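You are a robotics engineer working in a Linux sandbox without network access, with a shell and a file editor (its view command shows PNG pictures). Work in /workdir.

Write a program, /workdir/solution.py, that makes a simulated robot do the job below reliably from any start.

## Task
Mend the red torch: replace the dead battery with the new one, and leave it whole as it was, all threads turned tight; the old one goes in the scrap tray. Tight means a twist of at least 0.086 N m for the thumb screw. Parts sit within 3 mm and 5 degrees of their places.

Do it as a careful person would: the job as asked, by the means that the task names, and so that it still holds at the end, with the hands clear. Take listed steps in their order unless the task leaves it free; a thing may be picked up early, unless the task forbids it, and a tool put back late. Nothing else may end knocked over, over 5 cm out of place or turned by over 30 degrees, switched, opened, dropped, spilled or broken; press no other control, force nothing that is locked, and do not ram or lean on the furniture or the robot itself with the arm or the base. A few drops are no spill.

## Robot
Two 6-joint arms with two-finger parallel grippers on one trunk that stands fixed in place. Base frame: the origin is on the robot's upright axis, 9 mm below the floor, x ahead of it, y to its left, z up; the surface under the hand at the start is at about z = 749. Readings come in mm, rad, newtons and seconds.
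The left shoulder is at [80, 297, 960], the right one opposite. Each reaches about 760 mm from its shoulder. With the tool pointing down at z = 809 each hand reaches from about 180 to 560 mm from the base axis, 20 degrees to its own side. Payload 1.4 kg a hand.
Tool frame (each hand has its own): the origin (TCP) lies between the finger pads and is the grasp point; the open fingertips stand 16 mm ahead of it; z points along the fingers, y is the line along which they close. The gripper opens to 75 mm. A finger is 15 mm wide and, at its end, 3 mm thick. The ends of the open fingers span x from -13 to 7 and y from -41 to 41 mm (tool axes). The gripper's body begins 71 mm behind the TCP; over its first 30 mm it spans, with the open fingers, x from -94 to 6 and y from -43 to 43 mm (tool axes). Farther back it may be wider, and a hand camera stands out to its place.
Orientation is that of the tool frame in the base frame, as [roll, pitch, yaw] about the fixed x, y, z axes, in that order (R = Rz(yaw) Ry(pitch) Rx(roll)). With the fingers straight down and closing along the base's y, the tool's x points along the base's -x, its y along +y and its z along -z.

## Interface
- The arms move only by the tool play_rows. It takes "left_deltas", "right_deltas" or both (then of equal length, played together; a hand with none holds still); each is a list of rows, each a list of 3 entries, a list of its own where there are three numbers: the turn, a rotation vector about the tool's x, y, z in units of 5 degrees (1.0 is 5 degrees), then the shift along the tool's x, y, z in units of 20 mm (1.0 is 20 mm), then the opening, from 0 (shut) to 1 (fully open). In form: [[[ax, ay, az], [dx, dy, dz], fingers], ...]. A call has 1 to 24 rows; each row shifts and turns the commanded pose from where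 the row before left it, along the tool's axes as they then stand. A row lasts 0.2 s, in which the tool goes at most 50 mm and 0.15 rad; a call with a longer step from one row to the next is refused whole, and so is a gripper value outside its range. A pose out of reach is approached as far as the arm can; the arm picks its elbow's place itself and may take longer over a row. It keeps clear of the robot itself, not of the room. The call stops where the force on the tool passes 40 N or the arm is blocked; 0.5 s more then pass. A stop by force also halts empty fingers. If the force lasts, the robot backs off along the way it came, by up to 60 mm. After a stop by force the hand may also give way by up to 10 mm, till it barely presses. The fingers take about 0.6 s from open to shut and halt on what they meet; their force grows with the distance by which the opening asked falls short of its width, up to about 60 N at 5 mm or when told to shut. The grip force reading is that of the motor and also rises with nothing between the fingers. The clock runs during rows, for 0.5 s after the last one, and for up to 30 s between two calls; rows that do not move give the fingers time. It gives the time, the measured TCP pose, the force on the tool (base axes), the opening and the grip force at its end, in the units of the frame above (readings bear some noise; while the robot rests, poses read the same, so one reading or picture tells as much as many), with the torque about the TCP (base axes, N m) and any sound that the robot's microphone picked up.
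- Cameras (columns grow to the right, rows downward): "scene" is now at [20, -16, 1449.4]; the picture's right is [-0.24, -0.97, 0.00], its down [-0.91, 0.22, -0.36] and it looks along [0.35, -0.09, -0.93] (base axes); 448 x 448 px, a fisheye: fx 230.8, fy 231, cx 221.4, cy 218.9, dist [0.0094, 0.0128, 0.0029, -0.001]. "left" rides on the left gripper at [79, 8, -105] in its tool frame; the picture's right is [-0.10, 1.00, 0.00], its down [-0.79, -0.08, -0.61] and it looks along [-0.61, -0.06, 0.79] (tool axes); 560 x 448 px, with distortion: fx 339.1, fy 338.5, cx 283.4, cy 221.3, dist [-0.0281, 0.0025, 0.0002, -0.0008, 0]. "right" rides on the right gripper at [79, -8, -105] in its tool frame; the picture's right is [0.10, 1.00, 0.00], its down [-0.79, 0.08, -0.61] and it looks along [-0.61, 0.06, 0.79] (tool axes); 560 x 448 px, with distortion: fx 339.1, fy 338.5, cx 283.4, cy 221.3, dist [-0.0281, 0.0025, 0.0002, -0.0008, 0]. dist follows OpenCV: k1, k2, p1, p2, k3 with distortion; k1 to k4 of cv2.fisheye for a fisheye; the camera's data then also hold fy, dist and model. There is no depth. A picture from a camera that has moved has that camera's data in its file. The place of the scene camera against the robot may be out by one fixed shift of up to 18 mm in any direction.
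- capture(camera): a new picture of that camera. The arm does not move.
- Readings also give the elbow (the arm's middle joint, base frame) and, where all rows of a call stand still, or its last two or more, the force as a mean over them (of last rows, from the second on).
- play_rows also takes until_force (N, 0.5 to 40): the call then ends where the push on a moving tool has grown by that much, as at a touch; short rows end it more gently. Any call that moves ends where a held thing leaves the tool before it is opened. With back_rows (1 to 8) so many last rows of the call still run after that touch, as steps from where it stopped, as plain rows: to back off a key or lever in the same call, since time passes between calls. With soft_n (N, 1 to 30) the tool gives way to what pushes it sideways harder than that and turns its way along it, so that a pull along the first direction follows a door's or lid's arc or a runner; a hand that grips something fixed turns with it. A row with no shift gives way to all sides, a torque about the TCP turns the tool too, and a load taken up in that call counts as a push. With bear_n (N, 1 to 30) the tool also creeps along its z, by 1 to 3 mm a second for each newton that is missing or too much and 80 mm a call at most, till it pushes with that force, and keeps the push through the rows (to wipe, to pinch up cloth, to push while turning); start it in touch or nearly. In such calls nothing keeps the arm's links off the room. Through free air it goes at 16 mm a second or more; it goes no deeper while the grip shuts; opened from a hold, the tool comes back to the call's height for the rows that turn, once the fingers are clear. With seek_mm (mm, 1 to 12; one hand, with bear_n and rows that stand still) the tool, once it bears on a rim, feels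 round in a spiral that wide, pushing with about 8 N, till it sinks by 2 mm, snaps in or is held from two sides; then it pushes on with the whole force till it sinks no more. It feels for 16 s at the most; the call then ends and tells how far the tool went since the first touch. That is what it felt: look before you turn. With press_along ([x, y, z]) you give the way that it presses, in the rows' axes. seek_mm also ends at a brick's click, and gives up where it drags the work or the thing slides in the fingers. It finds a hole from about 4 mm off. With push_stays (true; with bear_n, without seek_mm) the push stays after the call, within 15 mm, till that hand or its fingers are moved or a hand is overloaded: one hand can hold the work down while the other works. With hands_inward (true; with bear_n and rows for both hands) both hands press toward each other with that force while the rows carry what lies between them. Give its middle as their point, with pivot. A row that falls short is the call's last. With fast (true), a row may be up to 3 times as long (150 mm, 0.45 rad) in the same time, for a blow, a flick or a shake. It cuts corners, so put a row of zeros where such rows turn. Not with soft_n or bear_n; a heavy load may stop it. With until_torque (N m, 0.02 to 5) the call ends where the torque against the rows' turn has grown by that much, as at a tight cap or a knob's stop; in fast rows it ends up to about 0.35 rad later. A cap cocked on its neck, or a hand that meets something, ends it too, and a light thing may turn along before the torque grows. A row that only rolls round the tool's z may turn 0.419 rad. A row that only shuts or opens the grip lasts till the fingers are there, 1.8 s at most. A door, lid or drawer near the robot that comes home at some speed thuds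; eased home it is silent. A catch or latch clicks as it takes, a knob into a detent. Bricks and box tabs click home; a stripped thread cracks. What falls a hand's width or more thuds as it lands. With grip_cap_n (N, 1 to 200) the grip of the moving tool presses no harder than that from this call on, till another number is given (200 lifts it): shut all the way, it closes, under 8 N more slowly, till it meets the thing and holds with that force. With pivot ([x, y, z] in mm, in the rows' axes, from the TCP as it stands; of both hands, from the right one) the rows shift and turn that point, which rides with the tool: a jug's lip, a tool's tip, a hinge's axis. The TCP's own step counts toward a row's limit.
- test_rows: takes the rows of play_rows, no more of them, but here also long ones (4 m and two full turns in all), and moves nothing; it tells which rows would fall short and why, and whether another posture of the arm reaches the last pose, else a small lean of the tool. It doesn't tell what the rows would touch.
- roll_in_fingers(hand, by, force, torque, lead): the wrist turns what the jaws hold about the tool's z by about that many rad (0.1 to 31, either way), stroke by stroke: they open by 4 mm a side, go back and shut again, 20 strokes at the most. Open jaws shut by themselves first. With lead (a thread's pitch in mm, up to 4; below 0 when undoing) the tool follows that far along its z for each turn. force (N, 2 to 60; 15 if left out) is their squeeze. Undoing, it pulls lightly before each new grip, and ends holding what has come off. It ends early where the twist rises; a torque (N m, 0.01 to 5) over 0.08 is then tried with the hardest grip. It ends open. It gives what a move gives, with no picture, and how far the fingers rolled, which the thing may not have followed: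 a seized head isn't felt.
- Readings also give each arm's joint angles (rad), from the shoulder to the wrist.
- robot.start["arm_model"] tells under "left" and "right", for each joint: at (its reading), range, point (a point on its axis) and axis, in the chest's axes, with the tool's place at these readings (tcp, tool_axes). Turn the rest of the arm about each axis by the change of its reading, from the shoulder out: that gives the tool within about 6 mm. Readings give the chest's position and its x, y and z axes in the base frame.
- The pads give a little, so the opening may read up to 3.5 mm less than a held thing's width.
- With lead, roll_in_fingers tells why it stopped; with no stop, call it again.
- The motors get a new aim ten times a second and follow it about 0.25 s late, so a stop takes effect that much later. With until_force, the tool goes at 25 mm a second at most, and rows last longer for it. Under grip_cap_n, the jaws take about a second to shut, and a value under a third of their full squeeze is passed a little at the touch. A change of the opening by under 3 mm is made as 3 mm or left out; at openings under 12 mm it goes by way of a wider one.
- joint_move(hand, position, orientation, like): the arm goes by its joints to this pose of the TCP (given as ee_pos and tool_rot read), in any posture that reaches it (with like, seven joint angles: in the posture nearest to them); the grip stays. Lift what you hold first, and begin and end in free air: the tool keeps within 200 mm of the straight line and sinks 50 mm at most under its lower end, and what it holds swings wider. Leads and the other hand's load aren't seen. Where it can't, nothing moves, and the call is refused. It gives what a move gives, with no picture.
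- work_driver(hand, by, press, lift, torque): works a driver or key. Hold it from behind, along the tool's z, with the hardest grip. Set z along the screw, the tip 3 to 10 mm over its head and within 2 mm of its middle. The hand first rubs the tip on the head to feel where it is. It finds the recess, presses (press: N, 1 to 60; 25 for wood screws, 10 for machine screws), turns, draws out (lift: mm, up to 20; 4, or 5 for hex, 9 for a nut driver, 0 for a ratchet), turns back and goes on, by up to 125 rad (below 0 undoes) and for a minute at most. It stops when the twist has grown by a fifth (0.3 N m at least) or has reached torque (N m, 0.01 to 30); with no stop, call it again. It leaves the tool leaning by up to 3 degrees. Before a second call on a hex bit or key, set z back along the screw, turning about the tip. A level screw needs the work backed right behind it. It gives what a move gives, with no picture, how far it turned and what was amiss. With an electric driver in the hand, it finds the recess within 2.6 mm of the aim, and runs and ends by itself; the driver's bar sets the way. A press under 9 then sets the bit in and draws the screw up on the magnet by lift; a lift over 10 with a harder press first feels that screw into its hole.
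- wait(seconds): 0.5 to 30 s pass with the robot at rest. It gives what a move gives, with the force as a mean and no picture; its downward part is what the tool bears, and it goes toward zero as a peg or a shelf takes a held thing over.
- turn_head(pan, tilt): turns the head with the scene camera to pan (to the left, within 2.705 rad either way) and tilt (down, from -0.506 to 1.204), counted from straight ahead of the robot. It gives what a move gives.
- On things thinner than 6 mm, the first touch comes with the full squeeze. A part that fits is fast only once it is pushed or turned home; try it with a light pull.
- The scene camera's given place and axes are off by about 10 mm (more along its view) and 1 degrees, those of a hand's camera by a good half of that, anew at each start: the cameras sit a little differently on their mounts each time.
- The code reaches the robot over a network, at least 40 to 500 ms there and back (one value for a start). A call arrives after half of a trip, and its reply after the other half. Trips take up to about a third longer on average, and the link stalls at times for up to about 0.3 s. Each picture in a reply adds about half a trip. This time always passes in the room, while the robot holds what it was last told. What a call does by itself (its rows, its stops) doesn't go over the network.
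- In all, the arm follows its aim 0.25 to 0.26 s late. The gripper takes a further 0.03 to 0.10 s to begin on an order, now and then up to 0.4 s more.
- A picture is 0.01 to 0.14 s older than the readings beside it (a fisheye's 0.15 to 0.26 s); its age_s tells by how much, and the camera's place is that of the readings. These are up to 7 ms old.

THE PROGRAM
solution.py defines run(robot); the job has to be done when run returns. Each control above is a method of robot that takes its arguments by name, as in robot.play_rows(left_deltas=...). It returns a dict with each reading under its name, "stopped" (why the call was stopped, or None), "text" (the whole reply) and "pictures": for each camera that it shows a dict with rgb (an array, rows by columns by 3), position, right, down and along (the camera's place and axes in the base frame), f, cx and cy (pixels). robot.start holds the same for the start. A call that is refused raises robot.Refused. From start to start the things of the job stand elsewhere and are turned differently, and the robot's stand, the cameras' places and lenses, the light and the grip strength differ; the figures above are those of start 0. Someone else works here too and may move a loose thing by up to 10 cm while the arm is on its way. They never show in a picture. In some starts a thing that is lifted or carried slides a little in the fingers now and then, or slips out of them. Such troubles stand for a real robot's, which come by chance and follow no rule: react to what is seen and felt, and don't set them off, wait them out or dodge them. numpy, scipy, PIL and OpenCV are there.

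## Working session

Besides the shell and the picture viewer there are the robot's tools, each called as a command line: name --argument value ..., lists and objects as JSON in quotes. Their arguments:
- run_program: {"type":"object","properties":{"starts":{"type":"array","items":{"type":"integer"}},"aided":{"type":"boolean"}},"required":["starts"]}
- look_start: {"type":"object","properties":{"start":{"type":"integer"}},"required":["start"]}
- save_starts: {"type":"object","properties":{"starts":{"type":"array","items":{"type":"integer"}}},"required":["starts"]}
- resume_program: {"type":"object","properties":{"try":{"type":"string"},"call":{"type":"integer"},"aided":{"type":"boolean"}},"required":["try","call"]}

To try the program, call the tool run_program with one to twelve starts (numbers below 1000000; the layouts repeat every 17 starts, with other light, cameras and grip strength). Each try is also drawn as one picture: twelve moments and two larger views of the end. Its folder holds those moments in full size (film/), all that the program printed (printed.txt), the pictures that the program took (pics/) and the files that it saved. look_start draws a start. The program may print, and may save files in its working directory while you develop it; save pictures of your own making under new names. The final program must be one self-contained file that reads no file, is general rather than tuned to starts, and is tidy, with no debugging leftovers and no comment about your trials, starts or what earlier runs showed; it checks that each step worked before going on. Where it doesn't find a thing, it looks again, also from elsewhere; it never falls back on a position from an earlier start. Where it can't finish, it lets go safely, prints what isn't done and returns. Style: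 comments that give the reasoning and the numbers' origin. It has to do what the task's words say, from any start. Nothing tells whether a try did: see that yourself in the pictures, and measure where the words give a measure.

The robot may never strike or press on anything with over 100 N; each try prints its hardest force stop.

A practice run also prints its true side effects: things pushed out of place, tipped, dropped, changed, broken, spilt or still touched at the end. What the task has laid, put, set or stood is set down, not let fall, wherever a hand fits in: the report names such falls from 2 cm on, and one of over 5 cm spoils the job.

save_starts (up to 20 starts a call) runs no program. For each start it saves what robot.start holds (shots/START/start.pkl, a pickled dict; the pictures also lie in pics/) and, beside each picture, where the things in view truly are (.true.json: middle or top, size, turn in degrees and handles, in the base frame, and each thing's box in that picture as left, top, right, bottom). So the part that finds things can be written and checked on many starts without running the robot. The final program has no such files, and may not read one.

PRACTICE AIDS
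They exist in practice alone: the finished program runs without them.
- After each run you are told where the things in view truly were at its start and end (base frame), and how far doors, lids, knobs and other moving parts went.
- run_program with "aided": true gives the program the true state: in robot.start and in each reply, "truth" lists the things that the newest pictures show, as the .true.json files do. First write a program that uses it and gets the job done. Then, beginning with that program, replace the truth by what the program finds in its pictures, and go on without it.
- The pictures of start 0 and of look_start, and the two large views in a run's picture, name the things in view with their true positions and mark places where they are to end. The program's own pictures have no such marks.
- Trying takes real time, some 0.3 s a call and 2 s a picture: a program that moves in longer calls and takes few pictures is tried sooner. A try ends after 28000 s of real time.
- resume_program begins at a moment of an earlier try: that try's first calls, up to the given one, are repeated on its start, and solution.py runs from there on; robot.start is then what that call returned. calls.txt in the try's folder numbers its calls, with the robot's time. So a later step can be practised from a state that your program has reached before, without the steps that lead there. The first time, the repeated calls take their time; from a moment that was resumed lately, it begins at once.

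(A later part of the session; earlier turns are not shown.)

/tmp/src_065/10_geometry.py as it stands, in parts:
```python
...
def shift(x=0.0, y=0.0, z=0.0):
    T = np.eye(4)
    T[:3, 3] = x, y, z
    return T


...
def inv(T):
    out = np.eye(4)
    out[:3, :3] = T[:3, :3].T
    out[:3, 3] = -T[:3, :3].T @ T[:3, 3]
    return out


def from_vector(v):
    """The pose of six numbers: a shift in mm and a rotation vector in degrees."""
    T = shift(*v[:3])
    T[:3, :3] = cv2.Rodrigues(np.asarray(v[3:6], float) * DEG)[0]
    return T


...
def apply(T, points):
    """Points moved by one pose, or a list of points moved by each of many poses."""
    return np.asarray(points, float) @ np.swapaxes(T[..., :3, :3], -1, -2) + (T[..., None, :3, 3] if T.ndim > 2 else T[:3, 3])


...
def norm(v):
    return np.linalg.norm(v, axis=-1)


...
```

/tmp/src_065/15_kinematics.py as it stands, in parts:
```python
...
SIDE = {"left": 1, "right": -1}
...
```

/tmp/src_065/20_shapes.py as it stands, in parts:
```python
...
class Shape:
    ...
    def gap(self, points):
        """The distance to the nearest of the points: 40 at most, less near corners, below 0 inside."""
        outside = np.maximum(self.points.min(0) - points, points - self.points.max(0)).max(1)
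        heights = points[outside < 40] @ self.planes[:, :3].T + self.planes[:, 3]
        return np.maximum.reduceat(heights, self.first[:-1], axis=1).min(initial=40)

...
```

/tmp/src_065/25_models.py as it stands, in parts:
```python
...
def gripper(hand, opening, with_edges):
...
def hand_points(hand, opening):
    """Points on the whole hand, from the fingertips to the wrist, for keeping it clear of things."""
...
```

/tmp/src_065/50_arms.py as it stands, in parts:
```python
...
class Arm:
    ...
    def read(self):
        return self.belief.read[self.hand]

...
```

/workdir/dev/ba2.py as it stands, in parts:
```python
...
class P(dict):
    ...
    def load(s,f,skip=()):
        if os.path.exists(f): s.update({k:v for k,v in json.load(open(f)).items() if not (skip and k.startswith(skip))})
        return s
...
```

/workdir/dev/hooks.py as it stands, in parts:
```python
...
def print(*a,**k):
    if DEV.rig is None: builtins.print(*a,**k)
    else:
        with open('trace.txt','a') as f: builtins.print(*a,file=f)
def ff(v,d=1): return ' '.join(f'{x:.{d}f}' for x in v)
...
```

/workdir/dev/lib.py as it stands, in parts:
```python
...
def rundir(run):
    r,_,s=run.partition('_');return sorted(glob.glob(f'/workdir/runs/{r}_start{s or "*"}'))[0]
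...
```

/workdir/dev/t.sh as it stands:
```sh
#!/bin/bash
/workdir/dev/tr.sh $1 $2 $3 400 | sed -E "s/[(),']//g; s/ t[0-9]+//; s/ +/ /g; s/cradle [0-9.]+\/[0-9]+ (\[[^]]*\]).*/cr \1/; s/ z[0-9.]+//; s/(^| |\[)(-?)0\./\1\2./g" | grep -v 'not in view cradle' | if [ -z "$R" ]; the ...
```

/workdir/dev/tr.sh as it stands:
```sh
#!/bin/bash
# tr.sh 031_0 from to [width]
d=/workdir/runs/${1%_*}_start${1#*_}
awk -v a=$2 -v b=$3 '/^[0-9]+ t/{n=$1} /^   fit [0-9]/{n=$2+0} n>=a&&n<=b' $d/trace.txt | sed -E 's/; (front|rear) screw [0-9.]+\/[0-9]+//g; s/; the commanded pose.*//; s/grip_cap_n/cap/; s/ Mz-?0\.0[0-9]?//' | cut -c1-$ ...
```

run_program --starts '[104,106,107,109,111,118,170,180,220]' --aided true

```text
start 104: the program ran to its end; ended at 1347 s after 751 calls; force stops 0; side effects: none; picture: runs/068_start104/film.png
truly, at the start (base frame, mm): new battery middle [685.0, -13.0, 764.0], turned -2.0 degrees; case cover middle [500.0, 73.0, 808.0], turned -41.0 degrees; grip clip middle [504.0, 133.0, 792.0], turned -41.0 degrees; thumb screw middle [414.0, 130.0, 807.0], turned -41.0 degrees; thumb screw middle [521.0, 36.0, 807.0], turned -41.0 degrees; scrap tray top [555.0, -161.0, 753.0], turned -41.0 degrees; torch body middle [500.0, 73.0, 786.0], turned -41.0 degrees; brown mailer right lid wing middle [191.0, 439.0, 750.0], turned to 0.0 degrees (shut 90.0, open 0.0); scrap tray middle [555.0, -161.0, 761.0], turned -41.0 degrees; leaflet middle [707.0, 242.0, 882.0], turned -51.0 degrees; brown mailer front wall middle [-44.0, 317.0, 750.0], turned to 0.0 degrees (shut 90.0, open 0.0); brown mailer lid middle [120.0, 502.0, 750.0], turned to -0.0 degrees (shut 90.0, open 0.0)
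truly, at the end (base frame, mm): case cover middle [500.0, 73.0, 808.0], turned -41.0 degrees; grip clip middle [504.0, 132.0, 792.0], turned -42.0 degrees; thumb screw middle [520.0, 35.0, 807.0], turned -21.0 degrees; dead battery middle [555.0, -165.0, 768.0], turned -41.0 degrees; scrap tray top [555.0, -161.0, 753.0], turned -41.0 degrees; brown mailer right lid wing middle [191.0, 439.0, 750.0], turned to 0.0 degrees (shut 90.0, open 0.0); brown mailer tuck flap middle [171.0, 560.0, 750.0], turned to -0.0 degrees (shut 90.0, open 0.0); brown mailer lid middle [120.0, 502.0, 750.0], turned to -0.0 degrees (shut 90.0, open 0.0); leaflet middle [285.0, 714.0, 882.0], turned -41.0 degrees; brown mailer left lid wing middle [48.0, 565.0, 750.0], turned to 0.0 degrees (shut 90.0, open 0.0); brown mailer left back ear middle [-12.0, 508.0, 750.0], turned to 0.0 degrees (shut 90.0, open 0.0); scrap tray middle [555.0, -161.0, 761.0], turned -41.0 degrees; brown mailer front wall middle [-44.0, 317.0, 750.0], turned to 0.0 degrees (shut 90.0, open 0.0); brown mailer left outer wall middle [-75.0, 455.0, 750.0], turned to -0.0 degrees (shut 90.0, open 0.0)
truly, parts that move: brown mailer right lid wing turns from 90 (shut) to 0 (open) degrees: 0 at the start, 0 to 0 on the way, 0 at the end; brown mailer front wall turns from 90 (shut) to 0 (open) degrees: 0 at the start, 0 to 0 on the way, 0 at the end; brown mailer lid turns from 90 (shut) to 0 (open) degrees: -0 at the start, -0 to -0 on the way, -0 at the end; brown mailer tuck flap turns from 90 (shut) to 0 (open) degrees: -0 at the start, -0 to -0 on the way, -0 at the end; brown mailer left lid wing turns from 90 (shut) to 0 (open) degrees: 0 at the start, 0 to 0 on the way, 0 at the end; brown mailer left back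 ear turns from 90 (shut) to 0 (open) degrees: 0 at the start, 0 to 0 on the way, 0 at the end; brown mailer right inner wall turns from 90 (shut) to 0 (open) degrees: -0 at the start, -0 to -0 on the way, -0 at the end; brown mailer right wall top turns from 90 (shut) to 0 (open) degrees: -0 at the start, -0 to -0 on the way, -0 at the end

start 106: the program ran to its end; ended at 1069 s after 696 calls; force stops 0; side effects: none; picture: runs/068_start106/film.png
truly, at the start (base frame, mm): new battery middle [581.0, -5.0, 749.0], turned 52.0 degrees; case cover middle [421.0, 136.0, 794.0], turned -46.0 degrees; grip clip middle [430.0, 195.0, 777.0], turned -46.0 degrees; thumb screw middle [340.0, 200.0, 793.0], turned -46.0 degrees; thumb screw middle [438.0, 97.0, 793.0], turned -46.0 degrees; scrap tray top [456.0, -102.0, 738.0], turned -46.0 degrees; torch body middle [421.0, 136.0, 771.0], turned -46.0 degrees; scrap tray middle [456.0, -102.0, 747.0], turned -46.0 degrees; leaflet middle [724.0, 277.0, 867.0], turned -42.0 degrees
truly, at the end (base frame, mm): case cover middle [420.0, 136.0, 794.0], turned -47.0 degrees; grip clip middle [430.0, 195.0, 777.0], turned -47.0 degrees; thumb screw middle [340.0, 200.0, 793.0], turned -141.0 degrees; thumb screw middle [438.0, 97.0, 793.0], turned -176.0 degrees; dead battery middle [459.0, -104.0, 753.0], turned -46.0 degrees; scrap tray top [456.0, -102.0, 738.0], turned -46.0 degrees; scrap tray middle [456.0, -102.0, 747.0], turned -46.0 degrees; brown mailer lid middle [78.0, 596.0, 736.0], turned to -0.0 degrees (shut 90.0, open 0.0); torch body middle [421.0, 136.0, 771.0], turned -47.0 degrees; brown mailer back wall middle [20.0, 540.0, 736.0], turned to -0.0 degrees (shut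 90.0, open 0.0); leaflet middle [261.0, 792.0, 867.0], turned -46.0 degrees; brown mailer middle [-40.0, 482.0, 736.0], turned -46.0 degrees
truly, parts that move: brown mailer tuck flap turns from 90 (shut) to 0 (open) degrees: -0 at the start, -0 to -0 on the way, -0 at the end; brown mailer lid turns from 90 (shut) to 0 (open) degrees: -0 at the start, -0 to -0 on the way, -0 at the end; brown mailer back wall turns from 90 (shut) to 0 (open) degrees: -0 at the start, -0 to -0 on the way, -0 at the end; brown mailer right lid wing turns from 90 (shut) to 0 (open) degrees: 0 at the start, 0 to 0 on the way, 0 at the end; brown mailer right inner wall turns from 90 (shut) to 0 (open) degrees: -0 at the start, -0 to -0 on the way, -0 at the end; brown mailer right back ear turns from 90 (shut) to 0 (open) degrees: 0 at the start, 0 to 0 on the way, 0 at the end; brown mailer front wall turns from 90 (shut) to 0 (open) degrees: 0 at the start, 0 to 0 on the way, 0 at the end; brown mailer left lid wing turns from 90 (shut) to 0 (open) degrees: 0 at the start, 0 to 0 on the way, 0 at the end
223 the right arm is out of reach
290  stopped in row 3 (right hand): the held thing left the tool

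start 107: the program ran to its end; ended at 923 s after 633 calls; force stops 0; side effects: none; picture: runs/068_start107/film.png
truly, at the start (base frame, mm): new battery middle [726.0, 39.0, 764.0], turned 139.0 degrees; case cover middle [472.0, 122.0, 809.0], turned -40.0 degrees; grip clip middle [475.0, 181.0, 793.0], turned -40.0 degrees; thumb screw middle [385.0, 176.0, 808.0], turned -40.0 degrees; scrap tray top [610.0, -43.0, 753.0], turned 24.0 degrees; torch body middle [472.0, 122.0, 786.0], turned -40.0 degrees; leaflet middle [587.0, 375.0, 882.0], turned -51.0 degrees; scrap tray middle [610.0, -43.0, 762.0], turned 24.0 degrees
truly, at the end (base frame, mm): case cover middle [473.0, 121.0, 809.0], turned -40.0 degrees; grip clip middle [476.0, 181.0, 793.0], turned -40.0 degrees; thumb screw middle [386.0, 176.0, 808.0], turned -145.0 degrees; thumb screw middle [494.0, 84.0, 808.0], turned -110.0 degrees; dead battery middle [603.0, -48.0, 768.0], turned 24.0 degrees; scrap tray top [610.0, -43.0, 753.0], turned 24.0 degrees; leaflet middle [587.0, 375.0, 882.0], turned -51.0 degrees; brown mailer tuck flap middle [129.0, 599.0, 751.0], turned to -0.0 degrees (shut 90.0, open 0.0); brown mailer lid middle [79.0, 539.0, 751.0], turned to -0.0 degrees (shut 90.0, open 0.0); brown mailer back wall middle [27.0, 477.0, 751.0], turned to -0.0 degrees (shut 90.0, open 0.0); leaflet middle [239.0, 756.0, 882.0], turned -40.0 degrees; brown mailer middle [-26.0, 413.0, 751.0], turned -40.0 degrees; torch body middle [473.0, 121.0, 786.0], turned -40.0 degrees; brown mailer left lid wing middle [6.0, 600.0, 751.0], turned to 0.0 degrees (shut 90.0, open 0.0)
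truly, parts that move: brown mailer tuck flap turns from 90 (shut) to 0 (open) degrees: -0 at the start, -0 to -0 on the way, -0 at the end; brown mailer lid turns from 90 (shut) to 0 (open) degrees: -0 at the start, -0 to -0 on the way, -0 at the end; brown mailer back wall turns from 90 (shut) to 0 (open) degrees: -0 at the start, -0 to -0 on the way, -0 at the end; brown mailer left lid wing turns from 90 (shut) to 0 (open) degrees: 0 at the start, 0 to 0 on the way, 0 at the end; brown mailer left back ear turns from 90 (shut) to 0 (open) degrees: 0 at the start, 0 to 0 on the way, 0 at the end; brown mailer right lid wing turns from 90 (shut) to 0 (open) degrees: 0 at the start, 0 to 0 on the way, 0 at the end; brown mailer right inner wall turns from 90 (shut) to 0 (open) degrees: -0 at the start, -0 to -0 on the way, -0 at the end; brown mailer right wall top turns from 90 (shut) to 0 (open) degrees: -0 at the start, -0 to -0 on the way, -0 at the end

start 109: the program ran to its end; ended at 469 s after 337 calls; force stops 0; side effects: wt case was pushed out of place; wt battery is still touched; wt case is still touched; picture: runs/068_start109/film.png
truly, at the start (base frame, mm): new battery middle [569.0, -100.0, 755.0], turned -81.0 degrees; case cover middle [427.0, 72.0, 800.0], turned -45.0 degrees; grip clip middle [436.0, 131.0, 784.0], turned -45.0 degrees; thumb screw middle [345.0, 134.0, 799.0], turned -45.0 degrees; scrap tray top [465.0, -166.0, 744.0], turned -45.0 degrees; torch body middle [427.0, 72.0, 777.0], turned -45.0 degrees; scrap tray middle [465.0, -166.0, 753.0], turned -45.0 degrees; leaflet middle [616.0, 268.0, 873.0], turned -57.0 degrees
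truly, at the end (base frame, mm): new battery middle [264.0, -393.0, 961.0], turned -20.0 degrees; side lamp middle [282.0, 211.0, 745.0], turned -47.0 degrees; case cover middle [333.0, -17.0, 760.0], turned -45.0 degrees; grip clip middle [344.0, 39.0, 751.0], turned -45.0 degrees; dead battery middle [465.0, -168.0, 759.0], turned -46.0 degrees; scrap tray top [465.0, -166.0, 744.0], turned -45.0 degrees; torch body middle [299.0, -391.0, 961.0], turned -20.0 degrees; scrap tray middle [465.0, -166.0, 753.0], turned -45.0 degrees; leaflet middle [616.0, 268.0, 873.0], turned -57.0 degrees
truly, parts that move: brown mailer tuck flap turns from 90 (shut) to 0 (open) degrees: -0 at the start, -0 to -0 on the way, -0 at the end; brown mailer lid turns from 90 (shut) to 0 (open) degrees: -0 at the start, -0 to -0 on the way, -0 at the end; brown mailer back wall turns from 90 (shut) to 0 (open) degrees: -0 at the start, -0 to -0 on the way, -0 at the end; brown mailer left lid wing turns from 90 (shut) to 0 (open) degrees: 0 at the start, 0 to 0 on the way, 0 at the end; brown mailer right lid wing turns from 90 (shut) to 0 (open) degrees: 0 at the start, 0 to 0 on the way, 0 at the end; brown mailer right inner wall turns from 90 (shut) to 0 (open) degrees: -0 at the start, -0 to -0 on the way, -0 at the end; brown mailer right back ear turns from 90 (shut) to 0 (open) degrees: 0 at the start, 0 to 0 on the way, 0 at the end; brown mailer front wall turns from 90 (shut) to 0 (open) degrees: 0 at the start, 0 to 0 on the way, 0 at the end
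303 the new battery isn't down in its bay
315 the jaws didn't get hold of the new battery
326 the jaws didn't get hold of the new battery
337 the jaws didn't get hold of the new battery
FAILED RuntimeError('too many')

start 111: the program ran to its end; ended at 893 s after 601 calls; force stops 0; side effects: none; picture: runs/068_start111/film.png
truly, at the start (base frame, mm): new battery middle [558.0, -87.0, 752.0], turned 80.0 degrees; case cover middle [398.0, 102.0, 797.0], turned -51.0 degrees; grip clip middle [412.0, 160.0, 781.0], turned -51.0 degrees; thumb screw middle [323.0, 172.0, 796.0], turned -51.0 degrees; thumb screw middle [412.0, 62.0, 796.0], turned -51.0 degrees; scrap tray top [414.0, -138.0, 741.0], turned -51.0 degrees; torch body middle [398.0, 102.0, 774.0], turned -51.0 degrees; scrap tray middle [414.0, -138.0, 750.0], turned -51.0 degrees; leaflet middle [606.0, 300.0, 870.0], turned -37.0 degrees
truly, at the end (base frame, mm): case cover middle [399.0, 101.0, 797.0], turned -51.0 degrees; grip clip middle [413.0, 158.0, 781.0], turned -51.0 degrees; thumb screw middle [324.0, 171.0, 796.0], turned -152.0 degrees; dead battery middle [412.0, -140.0, 756.0], turned -51.0 degrees; scrap tray top [414.0, -138.0, 741.0], turned -51.0 degrees; scrap tray middle [414.0, -138.0, 750.0], turned -51.0 degrees; brown mailer tuck flap middle [154.0, 637.0, 739.0], turned to -0.0 degrees (shut 90.0, open 0.0); leaflet middle [606.0, 300.0, 870.0], turned -37.0 degrees; brown mailer lid middle [94.0, 588.0, 739.0], turned to -0.0 degrees (shut 90.0, open 0.0); leaflet middle [293.0, 769.0, 870.0], turned -51.0 degrees; brown mailer back wall middle [31.0, 537.0, 739.0], turned to -0.0 degrees (shut 90.0, open 0.0); torch body middle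 [399.0, 101.0, 774.0], turned -51.0 degrees; brown mailer middle [-33.0, 484.0, 739.0], turned -51.0 degrees; brown mailer left lid wing middle [34.0, 662.0, 739.0], turned to 0.0 degrees (shut 90.0, open 0.0)
truly, parts that move: brown mailer tuck flap turns from 90 (shut) to 0 (open) degrees: -0 at the start, -0 to -0 on the way, -0 at the end; brown mailer lid turns from 90 (shut) to 0 (open) degrees: -0 at the start, -0 to -0 on the way, -0 at the end; brown mailer back wall turns from 90 (shut) to 0 (open) degrees: -0 at the start, -0 to -0 on the way, -0 at the end; brown mailer left lid wing turns from 90 (shut) to 0 (open) degrees: 0 at the start, 0 to 0 on the way, 0 at the end; brown mailer right lid wing turns from 90 (shut) to 0 (open) degrees: 0 at the start, 0 to 0 on the way, 0 at the end; brown mailer right inner wall turns from 90 (shut) to 0 (open) degrees: -0 at the start, -0 to -0 on the way, -0 at the end; brown mailer right back ear turns from 90 (shut) to 0 (open) degrees: 0 at the start, 0 to 0 on the way, 0 at the end; brown mailer front wall turns from 90 (shut) to 0 (open) degrees: 0 at the start, 0 to 0 on the way, 0 at the end

start 118: the program ran to its end; ended at 1029 s after 743 calls; force stops 0; side effects: none; picture: runs/068_start118/film.png
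truly, at the start (base frame, mm): new battery middle [642.0, 160.0, 747.0], turned 121.0 degrees; case cover middle [450.0, 148.0, 792.0], turned -38.0 degrees; grip clip middle [452.0, 208.0, 776.0], turned -38.0 degrees; thumb screw middle [361.0, 200.0, 791.0], turned -38.0 degrees; scrap tray top [518.0, -83.0, 736.0], turned -38.0 degrees; torch body middle [450.0, 148.0, 769.0], turned -38.0 degrees; scrap tray middle [518.0, -83.0, 745.0], turned -38.0 degrees; leaflet middle [612.0, 400.0, 865.0], turned -42.0 degrees
truly, at the end (base frame, mm): case cover middle [450.0, 148.0, 792.0], turned -38.0 degrees; grip clip middle [451.0, 208.0, 776.0], turned -38.0 degrees; thumb screw middle [472.0, 112.0, 791.0], turned -70.0 degrees; dead battery middle [524.0, -85.0, 751.0], turned -38.0 degrees; scrap tray top [518.0, -83.0, 736.0], turned -38.0 degrees; leaflet middle [612.0, 400.0, 865.0], turned -42.0 degrees; brown mailer lid middle [47.0, 556.0, 734.0], turned to -0.0 degrees (shut 90.0, open 0.0); torch body middle [450.0, 148.0, 769.0], turned -38.0 degrees; brown mailer back wall middle [-3.0, 492.0, 734.0], turned to -0.0 degrees (shut 90.0, open 0.0); leaflet middle [201.0, 776.0, 865.0], turned -38.0 degrees; brown mailer middle [-54.0, 427.0, 734.0], turned -38.0 degrees
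truly, parts that move: brown mailer tuck flap turns from 90 (shut) to 0 (open) degrees: -0 at the start, -0 to -0 on the way, -0 at the end; brown mailer lid turns from 90 (shut) to 0 (open) degrees: -0 at the start, -0 to -0 on the way, -0 at the end; brown mailer back wall turns from 90 (shut) to 0 (open) degrees: -0 at the start, -0 to -0 on the way, -0 at the end; brown mailer right lid wing turns from 90 (shut) to 0 (open) degrees: 0 at the start, 0 to 0 on the way, 0 at the end; brown mailer right inner wall turns from 90 (shut) to 0 (open) degrees: -0 at the start, -0 to -0 on the way, -0 at the end; brown mailer right wall top turns from 90 (shut) to 0 (open) degrees: -0 at the start, -0 to -0 on the way, -0 at the end; brown mailer right outer wall turns from 90 (shut) to 0 (open) degrees: -0 at the start, -0 to -0 on the way, -0 at the end; brown mailer right back ear turns from 90 (shut) to 0 (open) degrees: 0 at the start, 0 to 0 on the way, 0 at the end
397 the cover isn't on its seat
408 m stopped in row 3 (left hand): the held thing left the tool

start 170: the program ran to its end; ended at 1024 s after 691 calls; force stops 0; side effects: none; picture: runs/068_start170/film.png
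truly, at the start (base frame, mm): new battery middle [593.0, -122.0, 748.0], turned -117.0 degrees; case cover middle [435.0, 94.0, 793.0], turned -51.0 degrees; grip clip middle [449.0, 152.0, 776.0], turned -51.0 degrees; thumb screw middle [360.0, 163.0, 792.0], turned -51.0 degrees; thumb screw middle [450.0, 54.0, 792.0], turned -51.0 degrees; scrap tray top [452.0, -146.0, 737.0], turned -51.0 degrees; torch body middle [435.0, 94.0, 770.0], turned -51.0 degrees; scrap tray middle [452.0, -146.0, 746.0], turned -51.0 degrees; leaflet middle [687.0, 265.0, 866.0], turned -57.0 degrees; brown mailer right lid wing middle [189.0, 505.0, 735.0], turned to 0.0 degrees (shut 90.0, open 0.0)
truly, at the end (base frame, mm): case cover middle [436.0, 93.0, 793.0], turned -51.0 degrees; grip clip middle [450.0, 151.0, 776.0], turned -51.0 degrees; thumb screw middle [360.0, 163.0, 792.0], turned -152.0 degrees; dead battery middle [454.0, -148.0, 752.0], turned -50.0 degrees; scrap tray top [452.0, -146.0, 737.0], turned -51.0 degrees; brown mailer right lid wing middle [189.0, 505.0, 735.0], turned to 0.0 degrees (shut 90.0, open 0.0); scrap tray middle [452.0, -146.0, 746.0], turned -51.0 degrees; brown mailer lid middle [129.0, 578.0, 735.0], turned to -0.0 degrees (shut 90.0, open 0.0); brown mailer tuck flap middle [189.0, 628.0, 735.0], turned to -0.0 degrees (shut 90.0, open 0.0); brown mailer back wall middle [66.0, 527.0, 735.0], turned to -0.0 degrees (shut 90.0, open 0.0); leaflet middle [327.0, 760.0, 866.0], turned -51.0 degrees; brown mailer middle [2.0, 474.0, 735.0], turned -51.0 degrees; brown mailer left lid wing middle [69.0, 652.0, 735.0], turned to 0.0 degrees (shut 90.0, open 0.0); brown mailer left back ear middle [0.0, 605.0, 735.0], turned to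 0.0 degrees (shut 90.0, open 0.0); torch body middle [435.0, 93.0, 770.0], turned -51.0 degrees; leaflet middle [687.0, 265.0, 866.0], turned -57.0 degrees
truly, parts that move: brown mailer right lid wing turns from 90 (shut) to 0 (open) degrees: 0 at the start, 0 to 0 on the way, 0 at the end; brown mailer lid turns from 90 (shut) to 0 (open) degrees: -0 at the start, -0 to -0 on the way, -0 at the end; brown mailer tuck flap turns from 90 (shut) to 0 (open) degrees: -0 at the start, -0 to -0 on the way, -0 at the end; brown mailer back wall turns from 90 (shut) to 0 (open) degrees: -0 at the start, -0 to -0 on the way, -0 at the end; brown mailer left lid wing turns from 90 (shut) to 0 (open) degrees: 0 at the start, 0 to 0 on the way, 0 at the end; brown mailer right back ear turns from 90 (shut) to 0 (open) degrees: 0 at the start, 0 to 0 on the way, 0 at the end; brown mailer left back ear turns from 90 (shut) to 0 (open) degrees: 0 at the start, 0 to 0 on the way, 0 at the end; brown mailer right inner wall turns from 90 (shut) to 0 (open) degrees: -0 at the start, -0 to -0 on the way, -0 at the end

start 180: the program ran to its end; ended at 894 s after 626 calls; force stops 0; side effects: none; picture: runs/068_start180/film.png
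truly, at the start (base frame, mm): new battery middle [667.0, 164.0, 752.0], turned -100.0 degrees; case cover middle [388.0, 187.0, 797.0], turned -39.0 degrees; grip clip middle [390.0, 247.0, 780.0], turned -39.0 degrees; thumb screw middle [300.0, 240.0, 796.0], turned -39.0 degrees; thumb screw middle [410.0, 151.0, 796.0], turned -39.0 degrees; scrap tray top [452.0, -45.0, 741.0], turned -39.0 degrees; torch body middle [388.0, 187.0, 774.0], turned -39.0 degrees; scrap tray middle [452.0, -45.0, 750.0], turned -39.0 degrees; leaflet middle [494.0, 424.0, 870.0], turned -44.0 degrees
truly, at the end (base frame, mm): case cover middle [388.0, 186.0, 797.0], turned -39.0 degrees; grip clip middle [391.0, 246.0, 780.0], turned -40.0 degrees; thumb screw middle [300.0, 240.0, 796.0], turned -140.0 degrees; thumb screw middle [410.0, 150.0, 796.0], turned -169.0 degrees; dead battery middle [450.0, -44.0, 756.0], turned -39.0 degrees; scrap tray top [452.0, -45.0, 741.0], turned -39.0 degrees; leaflet middle [494.0, 424.0, 870.0], turned -44.0 degrees; torch body middle [388.0, 186.0, 774.0], turned -39.0 degrees; scrap tray middle [452.0, -45.0, 750.0], turned -39.0 degrees; brown mailer tuck flap middle [39.0, 661.0, 739.0], turned to -0.0 degrees (shut 90.0, open 0.0); brown mailer lid middle [-9.0, 600.0, 739.0], turned to -0.0 degrees (shut 90.0, open 0.0)
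truly, parts that move: brown mailer right lid wing turns from 90 (shut) to 0 (open) degrees: 0 at the start, 0 to 0 on the way, 0 at the end; brown mailer tuck flap turns from 90 (shut) to 0 (open) degrees: -0 at the start, -0 to -0 on the way, -0 at the end; brown mailer lid turns from 90 (shut) to 0 (open) degrees: -0 at the start, -0 to -0 on the way, -0 at the end; brown mailer right front ear turns from 90 (shut) to 0 (open) degrees: -0 at the start, -0 to -0 on the way, -0 at the end; brown mailer back wall turns from 90 (shut) to 0 (open) degrees: -0 at the start, -0 to -0 on the way, -0 at the end; brown mailer front wall turns from 90 (shut) to 0 (open) degrees: 0 at the start, 0 to 0 on the way, 0 at the end

start 220: the program ran to its end; ended at 523 s after 357 calls; force stops 0; side effects: wt dead is still touched; picture: runs/068_start220/film.png
truly, at the start (base frame, mm): new battery middle [599.0, -186.0, 762.0], turned 76.0 degrees; case cover middle [455.0, -59.0, 807.0], turned -83.0 degrees; grip clip middle [498.0, -18.0, 790.0], turned -83.0 degrees; thumb screw middle [429.0, 41.0, 806.0], turned -83.0 degrees; scrap tray top [340.0, -270.0, 751.0], turned -83.0 degrees; scrap tray middle [340.0, -270.0, 760.0], turned -83.0 degrees; brown mailer right outer wall middle [309.0, 381.0, 749.0], turned to -0.0 degrees (shut 90.0, open 0.0); brown mailer right wall top middle [313.0, 346.0, 749.0], turned to -0.0 degrees (shut 90.0, open 0.0); brown mailer right front ear middle [226.0, 384.0, 749.0], turned to -0.0 degrees (shut 90.0, open 0.0); torch body middle [455.0, -59.0, 784.0], turned -83.0 degrees; brown mailer middle [295.0, 495.0, 749.0], turned -83.0 degrees; brown mailer right back ear middle [388.0, 403.0, 749.0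], turned to 0.0 degrees (shut 90.0, open 0.0); brown mailer front wall middle [213.0, 485.0, 749.0], turned to 0.0 degrees (shut 90.0, open 0.0); brown mailer right inner wall middle [317.0, 313.0, 749.0], turned to -0.0 degrees (shut 90.0, open 0.0); brown mailer back wall middle [378.0, 505.0, 749.0], turned to -0.0 degrees (shut 90.0, open 0.0); brown mailer right lid wing middle [470.0, 420.0, 749.0], turned to 0.0 degrees (shut 90.0, open 0.0)
truly, at the end (base frame, mm): new battery middle [599.0, -186.0, 762.0], turned 76.0 degrees; case cover middle [318.0, 118.0, 767.0], turned 52.0 degrees; battery keeper middle [448.0, 120.0, 752.0], turned -128.0 degrees; grip clip middle [259.0, 120.0, 758.0], turned 52.0 degrees; dead battery middle [437.0, -28.0, 785.0], turned -83.0 degrees; torch body middle [456.0, -59.0, 784.0], turned -83.0 degrees; scrap tray middle [340.0, -270.0, 760.0], turned -83.0 degrees; leaflet middle [747.0, 5.0, 880.0], turned -87.0 degrees; brown mailer right outer wall middle [309.0, 381.0, 749.0], turned to -0.0 degrees (shut 90.0, open 0.0); brown mailer right back ear middle [388.0, 403.0, 749.0], turned to 0.0 degrees (shut 90.0, open 0.0); brown mailer right lid wing middle [470.0, 420.0, 749.0], turned to 0.0 degrees (shut 90.0, open 0.0)
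truly, parts that move: brown mailer right outer wall turns from 90 (shut) to 0 (open) degrees: -0 at the start, -0 to -0 on the way, -0 at the end; brown mailer right wall top turns from 90 (shut) to 0 (open) degrees: -0 at the start, -0 to -0 on the way, -0 at the end; brown mailer right front ear turns from 90 (shut) to 0 (open) degrees: -0 at the start, -0 to -0 on the way, -0 at the end; brown mailer right back ear turns from 90 (shut) to 0 (open) degrees: 0 at the start, 0 to 0 on the way, 0 at the end; brown mailer front wall turns from 90 (shut) to 0 (open) degrees: 0 at the start, 0 to 0 on the way, 0 at the end; brown mailer right inner wall turns from 90 (shut) to 0 (open) degrees: -0 at the start, -0 to -0 on the way, -0 at the end; brown mailer back wall turns from 90 (shut) to 0 (open) degrees: -0 at the start, -0 to -0 on the way, -0 at the end; brown mailer right lid wing turns from 90 (shut) to 0 (open) degrees: 0 at the start, 0 to 0 on the way, 0 at the end
313 the right arm is out of reach
327 the right arm is out of reach
344 the right arm is out of reach
357 the right arm is out of reach
FAILED RuntimeError('too many')
```

```bash
cd /workdir && dev/t.sh 068_109 284 316 130 | cut -c1-130; echo; R=1 dev/t.sh 068_220 308 314 150 | grep -v ' fit '; python3 - <<'E'
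exec(open('/workdir/dev/lib.py').read())
for run,n in (('068_220',313),('068_106',223)):
    for c,k,o in pickle.load(open(rundir(run)+'/log.pkl','rb')):
        if o.get('n')==n: print([l for l in o['text'].split('\n') if 'reach' in l or 'right_joint' in l or 'elbow' in l or 'ee_pos' in l])
E
```

```text
284 R1 tip[-32.7 3.6 74.2] push[.1 -.3 .1] o45.8 g44 
285 R1 tip[-32.3 1.9 75.3] push[-.1 .4 -.6] o45.8 g45 
286 R1 tip[-33.6 2.1 75.6] push[-.0 .3 -.5] o45.8 g45 
 fit 287r .90 cr [-1.2 -1.6 .4 -.1 .2 .0]
 fit 287r .92 new battery .92/192 [.1 -.2 -.1 -.9 -.3 -.2]
288 R1 tip[-32.3 -.4 70.4] push[.2 -.2 .4] o45.8 g45 
289 R1 tip[-34.7 3.6 75.3] push[-.1 .2 -.7] o45.8 g44 
290 R1 tip[-32.5 1.5 72.7] push[-.0 -.1 -.2] o45.8 g45 
291 R1 tip[-33.4 1.7 73.1] push[-.0 -.1 -.2] o45.8 g45 
 > hover -.2 -.0 35.0 .2 -.0 .2
292 R3 tip[-33.7 .2 64.3] push[.0 .0 -.1] o45.8 g45 
 > down 26.18
293 R2 tip[-33.0 .6 61.7] push[-.1 .1 -.5] o45.8 g44 
 > down 23.53
294 R2 tip[-34.8 -.2 52.5] push[.2 -.5 .3] o45.8 g45 
295 R3 tip[-34.3 -.1 44.5] push[-.1 .3 -.7] o45.8 g44 
296 R2 tip[-34.8 .6 44.2] push[-.4 1.3 -2.4] o45.8 g45 
297 R3 tip[-31.8 .5 41.1] push[-.5 .7 -6.3] o45.8 g45 
 > battery 5 2.95
298 R3 tip[-32.5 -.4 39.1] push[-.4 .3 -10.5] o45.8 g45 
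 > battery 10 1.01
299 R3 tip[-32.0 -1.9 37.7] push[-.4 .3 -15.3] o45.8 g45 
 > battery 15 -.37
300 R4 tip[-32.7 1.5 42.2] push[.1 -.2 -.5] o45.8 g44 
301 R2 tip[-32.6 6.5 43.7] push[.2 -.9 -.3] o59.6 g0 
302 R2 tip[-29.7 -8.8 69.3] push[.4 .5 4.2] o59.8 g0 
 fit 303r .22 NO cr [.1 2.4 .6 .3 .0 -.0]
 fit 303r .30 NO cr [10.3 7.2 -9.2 -.5 .4 .1]
 fit 303r .45 NO new battery .45/153 [3.7 -5.3 -.1 .8 -.1 .6]
 > off seat new battery False 1.3 -.1 4.0 .4 -.1 .0
Trying to fit the new battery: the new battery isnt down in its bay.
 > at fit_battery
== SNAP 303 trouble 607 s
304 R2 tip[-30.0 -7.1 71.4] push[.2 -.2 2.5] o67.8 g1 
305 R3 tip[-29.3 -13.1 109.2] push[.3 -.6 3.3] o67.8 g0 
 > slid 1.11
 > plan new battery left 0 0 0 0 0 35 -32 0 0
306 R19 tip[212.4 -410.4 220.1] push[7.6 -2.6 .3] Mz0.35 o74.6 g0 
307 L16 tip[-28.0 -3.1 92.2] push[-.2 .0 -1.2] o53.9 g0 
 fit 308l .31 NO cr [-.1 -.9 -.3 -.1 .0 -.0]
 fit 308l .30 NO cr [-.3 -1.0 -.5 -.7 .3 -.1]
309 L2 tip[-29.7 -2.2 61.6] push[-.2 .1 -.1] o53.9 g0 
 fit 310l .26 NO cr [-.0 .2 -.5 -.0 -.0 .0]
 fit 310l .26 NO cr [-.2 .1 -.8 -.9 .2 .0]
311 L1 tip[-30.7 -.4 62.4] push[.0 -.0 -.5] o53.9 g0 
312 L2 tip[-32.8 -.5 43.7] push[-.1 .1 1.0] o53.9 g0 
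313 L1 tip[-32.3 -.7 45.9] push[-.1 .1 .0] o53.9 g0 
314 L2 cap=50 tip[-32.5 -.9 47.9] push[.0 .0 -.8] o0.0 g15 
315 L2 tip[-31.5 -.7 47.4] push[-.1 .0 -.6] o54.3 g0 
Trying to fit the new battery: the jaws didnt get hold of the new battery.
 > at take_hold < fetch < bring_in < fit_battery
== SNAP 315 trouble 633 s
316 L2 tip[-31.9 -.7 47.5] push[-.0 .1 -.7] o62.3 g0 

309 L2 tip[-32.4 -1.2 58.0] r[.0 7.9 -.5] push[-.0 -.0 .5] o53.9 g0 
311 L2 tip[-32.7 -.1 42.0] r[.2 8.1 -.2] push[-.1 -.1 .0] o53.9 g0 
312 L2 cap=50 tip[-33.3 -.2 41.2] r[.1 8.1 -.4] push[-.1 -.1 .3] o43.8 g50 
 > hold 15 -91.5 -18.6 62.4 -121.9 5.1 -2.8
313 R21 tip[19.1 -82.1 141.4] r[161.4 6.1 -49.4] push[-1.8 11.5 4.8] o0.0 g37 
Trying to put the dead battery in the scrap tray: the right arm is out of reach.
 > at play < drive < follow < travel < held_down < __enter__ < unseat_battery < fetch < scrap
== SNAP 313 trouble 715 s
314 L1 tip[-33.7 .2 41.1] r[.2 8.0 -.4] push[.1 .0 -.0] o43.8 g51 
['left_ee_pos: [440.5, -24.2, 806.4]', 'left_elbow: [254.0, 128.0, 1071.0]', 'right_ee_pos: [352.2, -90.8, 892.9]', 'right_joint angles: [0.977, 0.222, 0.0, 2.185, 0.26, 2.292, -0.489]', 'right_elbow: [104.2, -235.1, 1218.0]', 'right hand out of reach, approached as far as the arm can: row 17 (row 17: the arm would meet the other arm; short by 16.0 mm and 0.052 rad)']
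['left_ee_pos: [385.6, 148.6, 792.5]', 'left_elbow: [225.2, 221.1, 1167.9]', 'right_ee_pos: [316.4, 93.6, 903.0]', 'right_joint angles: [1.203, 0.665, 0.0, 1.36, 0.771, 2.143, -0.204]', 'right_elbow: [126.1, -128.9, 1168.0]', 'right hand out of reach, approached as far as the arm can: row 19 (row 19: the arm would meet the other arm; short by 35.0 mm and 0.052 rad)']
```

```bash
cd /workdir && grep 'plan new' runs/068_start109/trace.txt | sed -n 4,5p; R=1 dev/t.sh 068_109 272 302 130 | grep -v fit | sed -n '1,9p;20,40p'; python3 - <<'E'
import cv2,numpy as np
cv2.imwrite('/tmp/c.png',np.hstack([cv2.resize(cv2.imread(f'/workdir/runs/068_start109/fit_{n:04d}.jpg'),None,fx=.7,fy=.7) for n in (287,303)]))
E
```

```text
   > plan new battery ('right', (0, 0, 0), (0, 10), 20, '-32 0 0')
   > plan new battery ('left', (0, 0, 0), (0, 0), 35, '-32 0 0')
272 R2 tip[220.1 -4.6 16.3] r[-35.6 .8 10.9] push[-.1 -.5 .7] o74.8 g0 
273 R1 tip[220.1 -3.3 19.7] r[-35.6 .8 10.9] push[-.0 .2 -.3] o74.8 g0 
274 R1 tip[221.0 -3.8 18.0] r[-35.6 .8 11.0] push[-.1 -.2 .2] o74.8 g0 
275 R2 cap=50 tip[220.8 -3.8 17.2] r[-35.6 .5 10.9] push[.1 -.3 .3] o45.5 g44 
276 R2 tip[220.4 -4.5 16.0] r[-35.6 .5 10.8] push[.2 -.5 .6] o51.7 g0 
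277 R2 tip[220.3 -4.3 16.0] r[-35.6 .5 10.9] push[.1 -.6 .7] o45.8 g45 
278 R2 tip[220.5 -4.3 16.0] r[-35.6 .5 10.9] push[.1 -.6 .7] o51.7 g0 
279 R2 tip[220.5 -4.2 16.0] r[-35.6 .6 10.9] push[.1 -.6 .7] o45.8 g45 
280 R3 tip[219.1 -3.1 72.0] r[-35.5 .2 10.8] push[.3 -.5 .3] o45.8 g45 
292 R3 tip[-33.7 .2 64.3] r[.3 .3 10.7] push[.0 .0 -.1] o45.8 g45 
 > down 26.18
293 R2 tip[-33.0 .6 61.7] r[.0 .2 10.8] push[-.1 .1 -.5] o45.8 g44 
 > down 23.53
294 R2 tip[-34.8 -.2 52.5] r[.1 .2 10.9] push[.2 -.5 .3] o45.8 g45 
295 R3 tip[-34.3 -.1 44.5] r[.0 .2 10.6] push[-.1 .3 -.7] o45.8 g44 
296 R2 tip[-34.8 .6 44.2] r[.1 .1 10.6] push[-.4 1.3 -2.4] o45.8 g45 
297 R3 tip[-31.8 .5 41.1] r[.3 .5 10.6] push[-.5 .7 -6.3] o45.8 g45 
 > battery 5 2.95
298 R3 tip[-32.5 -.4 39.1] r[.4 .7 10.6] push[-.4 .3 -10.5] o45.8 g45 
 > battery 10 1.01
299 R3 tip[-32.0 -1.9 37.7] r[.3 .7 10.2] push[-.4 .3 -15.3] o45.8 g45 
 > battery 15 -.37
300 R4 tip[-32.7 1.5 42.2] r[.3 .4 11.2] push[.1 -.2 -.5] o45.8 g44 
301 R2 tip[-32.6 6.5 43.7] r[.0 .3 12.2] push[.2 -.9 -.3] o59.6 g0 
302 R2 tip[-29.7 -8.8 69.3] r[-.2 .7 8.2] push[.4 .5 4.2] o59.8 g0 
```

View /tmp/c.png

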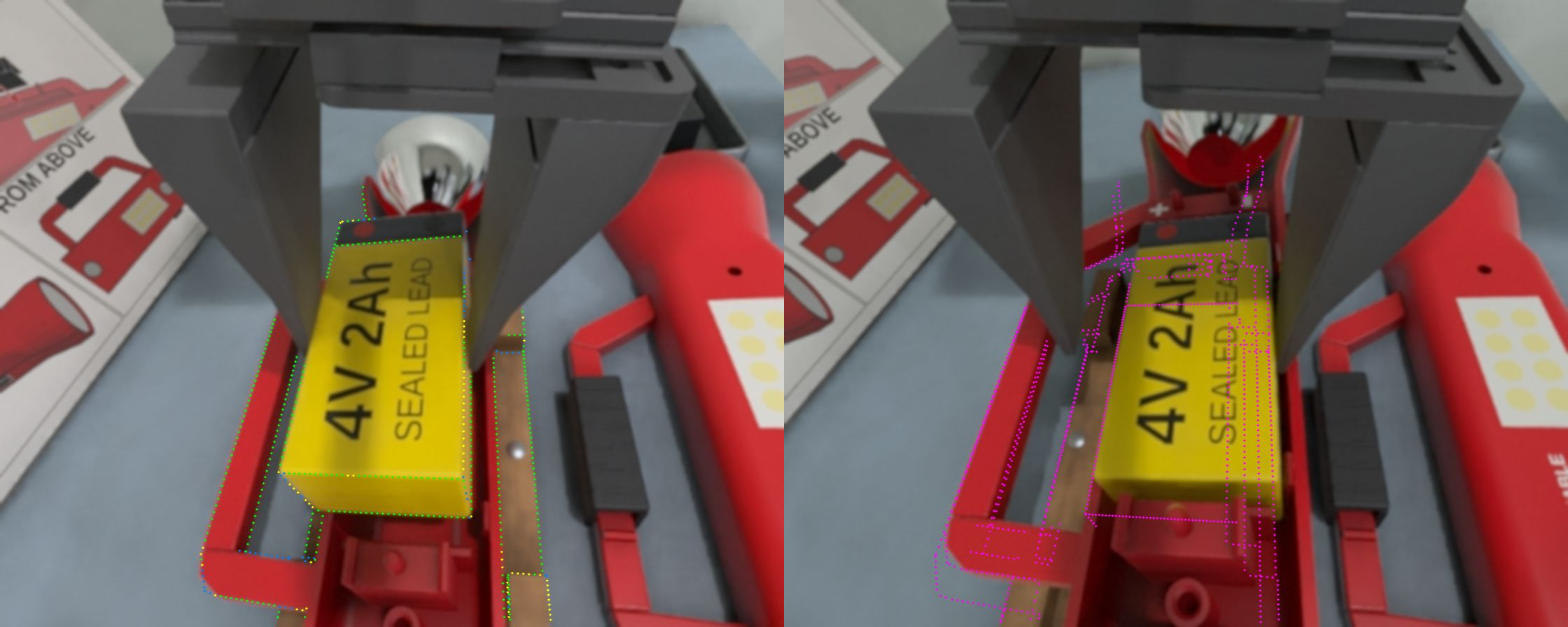

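```bash
cd /workdir && for d in runs/06[348]_* runs/05[89]_*; do awk '/> battery/{f=1;n=0;s=""} f&&/^[0-9]+ t/{n++; if(n<=3){match($0,/tip\[[^]]*\]/);t=substr($0,RSTART+4,RLENGTH-5);split(t,a," ");match($0,/ o[0-9.]+/);o=substr($0,RSTART,RLENGTH);match($0,/push\[[^]]*\]/);split(substr($0,RSTART+5,RLENGTH-6),p," ");s=s" | y"a[2]" z"a[3]o" f"p[3]}} /off seat new/{if(f)print s;f=0}' $d/trace.txt | sed "s/^/${d:5:3}_${d:14}/"; done; cat > /tmp/mt.py <<'E'
exec(open('/workdir/dev/lib.py').read())
R=[]
for d in sorted(glob.glob('/workdir/runs/06[348]_*')):
    L=pickle.load(open(d+'/log.pkl','rb'));prev=None
    for n,k,o in L:
        if n=='play_rows' and 'right_deltas' in k and prev is not None:
            P={}
            for h in SIDE: T=shift(*prev[h+'_ee_pos']);T[:3,:3]=Rotation.from_euler('xyz',prev[h+'_tool_rot']).as_matrix();P[h]=T
            T=P['right'];Y=apply(P['left'],hand_points('left',round(prev['left_opening'])));G=gripper('left',round(prev['left_opening']),False);g=[]
            for r in k['right_deltas']:
                T=T@from_vector(np.r_[np.array(r[1])*20,np.array(r[0])*5]);H=hand_points('right',round(75*r[2]));X=apply(T,H)
                g.append((G.gap(apply(inv(P['left']),X)),norm(X[:,None]-Y).min()))
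            g=np.array(g);bad='meet' in o['text']
            if bad: print(d[14:],o['n'],o['text'].split('approached')[1][22:32],ff(g[-9:,0],0),'|',ff(g[-9:,1],0),len(g))
            elif g[:,0].min()<14: R.append(round(g[:,0].min()))
        prev=o
print(sorted(R))
E
python3 /tmp/mt.py
```

```text
063_0 | y1.2 z52.2 o43.8 f-1.0 | y1.2 z51.5 o57.8 f-0.0 | y-0.7 z94.1 o57.8 f1.9
063_1 | y-1.2 z43.2 o43.7 f-0.7 | y-1.4 z42.9 o57.7 f-0.6 | y-1.9 z84.0 o57.7 f1.7
063_10 | y-2.5 z43.0 o43.5 f-0.2 | y-4.1 z41.0 o57.5 f0.3 | y-5.6 z80.4 o57.5 f1.8
063_11 | y-1.2 z42.7 o43.7 f-1.0 | y-0.4 z42.9 o57.7 f-1.0 | y-1.4 z86.1 o57.7 f0.7
063_13 | y-2.1 z44.8 o43.7 f-0.6 | y-6.4 z44.4 o57.6 f-0.5 | y-6.6 z85.1 o57.8 f2.8
063_14 | y-0.1 z42.8 o43.5 f-0.7 | y-0.2 z42.7 o57.6 f-0.7 | y-0.9 z83.6 o57.6 f1.6
063_3 | y0.2 z41.4 o43.5 f-0.9 | y2.3 z41.6 o57.5 f-0.5 | y1.5 z82.0 o57.5 f2.1
064_110 | y0.3 z45.2 o43.7 f-0.3 | y0.1 z45.1 o57.6 f-0.3 | y1.2 z87.1 o57.6 f1.5
064_114 | y-1.9 z40.8 o43.7 f-0.8 | y-1.3 z40.7 o57.7 f-0.9 | y-1.9 z83.3 o57.7 f0.6
064_117 | y-0.4 z41.0 o43.6 f-1.0 | y-0.5 z40.7 o57.6 f-1.0 | y-0.7 z83.4 o57.6 f0.7
064_118 | y0.8 z41.4 o43.5 f-0.6 | y-0.1 z40.4 o57.7 f-0.1 | y0.4 z82.2 o57.7 f1.5
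068_104 | y-1.4 z40.3 o43.6 f-1.2 | y-1.4 z39.2 o57.6 f-0.8 | y-1.4 z78.6 o57.6 f1.8
068_106 | y-0.0 z40.4 o43.5 f-1.0 | y1.0 z40.0 o57.6 f-0.8 | y1.0 z81.9 o57.6 f1.3
068_107 | y0.3 z45.2 o43.6 f-0.7 | y-0.2 z45.3 o57.6 f-0.8 | y-0.3 z87.4 o57.6 f0.9
068_109 | y1.5 z42.2 o45.8 f-0.5 | y6.5 z43.7 o59.6 f-0.3 | y-8.8 z69.3 o59.8 f4.2
068_111 | y-1.4 z42.9 o43.7 f-0.8 | y-0.4 z44.4 o57.7 f-1.2 | y-0.9 z89.4 o57.7 f-0.0
068_118 | y0.3 z44.1 o45.8 f-0.8 | y-4.6 z46.0 o59.7 f-1.3 | y-3.6 z89.8 o59.7 f0.4
068_170 | y0.4 z39.1 o43.8 f-0.7 | y-1.0 z39.3 o57.6 f-0.9 | y-1.8 z80.5 o57.6 f1.7
068_180 | y0.0 z41.2 o44.9 f-0.6 | y5.0 z42.8 o58.7 f-0.9 | y6.1 z86.9 o59.0 f0.5
059_5 | y0.5 z39.8 o43.7 f-0.9 | y-0.1 z39.6 o44.3 f-0.7 | y1.1 z81.9 o57.7 f2.4
059_6 | y0.9 z44.5 o43.5 f-0.9 | y0.7 z43.5 o57.6 f-0.5 | y0.3 z84.8 o57.6 f1.0Traceback (most recent call last):
  File "/tmp/mt.py", line 8, in <module>
    for h in SIDE: T=shift(*prev[h+'_ee_pos']);T[:3,:3]=Rotation.from_euler('xyz',prev[h+'_tool_rot']).as_matrix();P[h]=T
                            ~~~~^^^^^^^^^^^^^
KeyError: 'left_ee_pos'
```

```bash
cd /workdir && sed -i 's/        prev=o/        prev=(prev or {})|o/' /tmp/mt.py && python3 /tmp/mt.py; grep ' o44.3 ' runs/059_start5/trace.txt | cut -c1-140; cat > solution.py <<'E'
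def run(robot):
    z=[0,0,0]
    print(robot.start['left_opening'],robot.start['left_grip_force'])
    for w in (43.9,57,44.5,43.9):
        r=robot.play_rows(left_deltas=[[z,z,w/75]]*2);print(w,r['left_opening'],r['left_grip_force'],[l for l in r['text'].split('\n') if not l.startswith(('left_','right_','chest','head','clock'))])
E
```

```text
068_start106 223 : row 19 ( 40 40 40 40 40 29 25 40 40 | 113 91 67 48 54 36 36 35 35 21
068_start220 313 : row 17 ( 40 40 40 34 27 22 20 28 28 | 74 62 46 36 29 24 23 38 38 21
068_start220 327 : row 17 ( 40 40 40 35 28 23 20 28 28 | 72 62 46 37 29 24 23 37 37 21
068_start220 344 : row 17 ( 40 40 40 36 29 24 21 27 27 | 75 64 47 38 31 25 23 37 37 21
068_start220 357 : row 17 ( 40 40 40 35 27 22 19 27 27 | 72 63 47 37 30 24 21 35 35 21
[-9, -6, -5, -5, -4, -4, -3, -2, -1, -1, -1, 0, 1, 1, 1, 2, 2, 2, 2, 3, 3, 3, 3, 4, 4, 4, 6, 6, 7, 7, 7, 7, 8, 8, 8, 9, 9, 9, 9, 9, 10, 10, 11, 11, 11, 11, 12, 12, 12, 12, 12, 12, 12, 12, 12, 12, 13, 13, 14, 14, 14, 14]
322 t460 L2  tip[-29.2 -0.1 39.6] r[0.5 24.0 -0.4] push[-0.1 0.3 -0.7] Mz-0.01 o44.3 g0 
```

resume_program --try "runs/059_start5" --call 322 --aided true

```text
start 5: the program ran to its end; ended at 469 s after 4 calls; force stops 0; side effects: wt case is still touched; wt battery is still touched; picture: runs/069_start5/film.png
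truly, at the start (base frame, mm): new battery middle [649.0, 103.0, 751.0], turned 139.0 degrees; case cover middle [395.0, 186.0, 796.0], turned -40.0 degrees; grip clip middle [398.0, 245.0, 779.0], turned -40.0 degrees; thumb screw middle [308.0, 239.0, 795.0], turned -40.0 degrees; thumb screw middle [417.0, 149.0, 795.0], turned -40.0 degrees; scrap tray top [533.0, 21.0, 740.0], turned 24.0 degrees; torch body middle [395.0, 186.0, 773.0], turned -40.0 degrees; leaflet middle [510.0, 438.0, 869.0], turned -51.0 degrees; scrap tray middle [533.0, 21.0, 749.0], turned 24.0 degrees; brown mailer right lid wing middle [75.0, 542.0, 738.0], turned to 0.0 degrees (shut 90.0, open 0.0)
truly, at the end (base frame, mm): new battery middle [363.0, 194.0, 774.0], turned -39.0 degrees; side lamp middle [254.0, 297.0, 741.0], turned 50.0 degrees; case cover middle [330.0, 45.0, 756.0], turned -40.0 degrees; battery keeper middle [240.0, 178.0, 741.0], turned -70.0 degrees; grip clip middle [334.0, 104.0, 747.0], turned -39.0 degrees; thumb screw middle [266.0, 396.0, 763.0], turned -9.0 degrees; thumb screw middle [305.0, 364.0, 763.0], turned -64.0 degrees; dead battery middle [528.0, 26.0, 755.0], turned 19.0 degrees; scrap tray top [532.0, 21.0, 740.0], turned 24.0 degrees; torch body middle [398.0, 184.0, 773.0], turned -40.0 degrees; scrap tray middle [532.0, 21.0, 749.0], turned 24.0 degrees; leaflet middle [510.0, 438.0, 869.0], turned -51.0 degrees; brown mailer right lid wing middle [75.0, 542.0, 738.0], turned to 0.0 degrees (shut 90.0, open 0.0)
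truly, parts that move: brown mailer right lid wing turns from 90 (shut) to 0 (open) degrees: 0 at the start, 0 to 0 on the way, 0 at the end; brown mailer tuck flap turns from 90 (shut) to 0 (open) degrees: -0 at the start, -0 to -0 on the way, -0 at the end; brown mailer lid turns from 90 (shut) to 0 (open) degrees: -0 at the start, -0 to -0 on the way, -0 at the end; brown mailer back wall turns from 90 (shut) to 0 (open) degrees: -0 at the start, -0 to -0 on the way, -0 at the end; brown mailer front wall turns from 90 (shut) to 0 (open) degrees: 0 at the start, 0 to 0 on the way, 0 at the end
44.3 0.0
43.9 43.7 50.9 ["left joints allow a turn about the tool's z of: [1.745, -2.443]"]
57 43.9 0.0 ["left joints allow a turn about the tool's z of: [1.745, -2.443]"]
44.5 43.9 0.0 ["left joints allow a turn about the tool's z of: [1.745, -2.443]"]
43.9 43.9 0.0 ["left joints allow a turn about the tool's z of: [1.745, -2.443]"]
```

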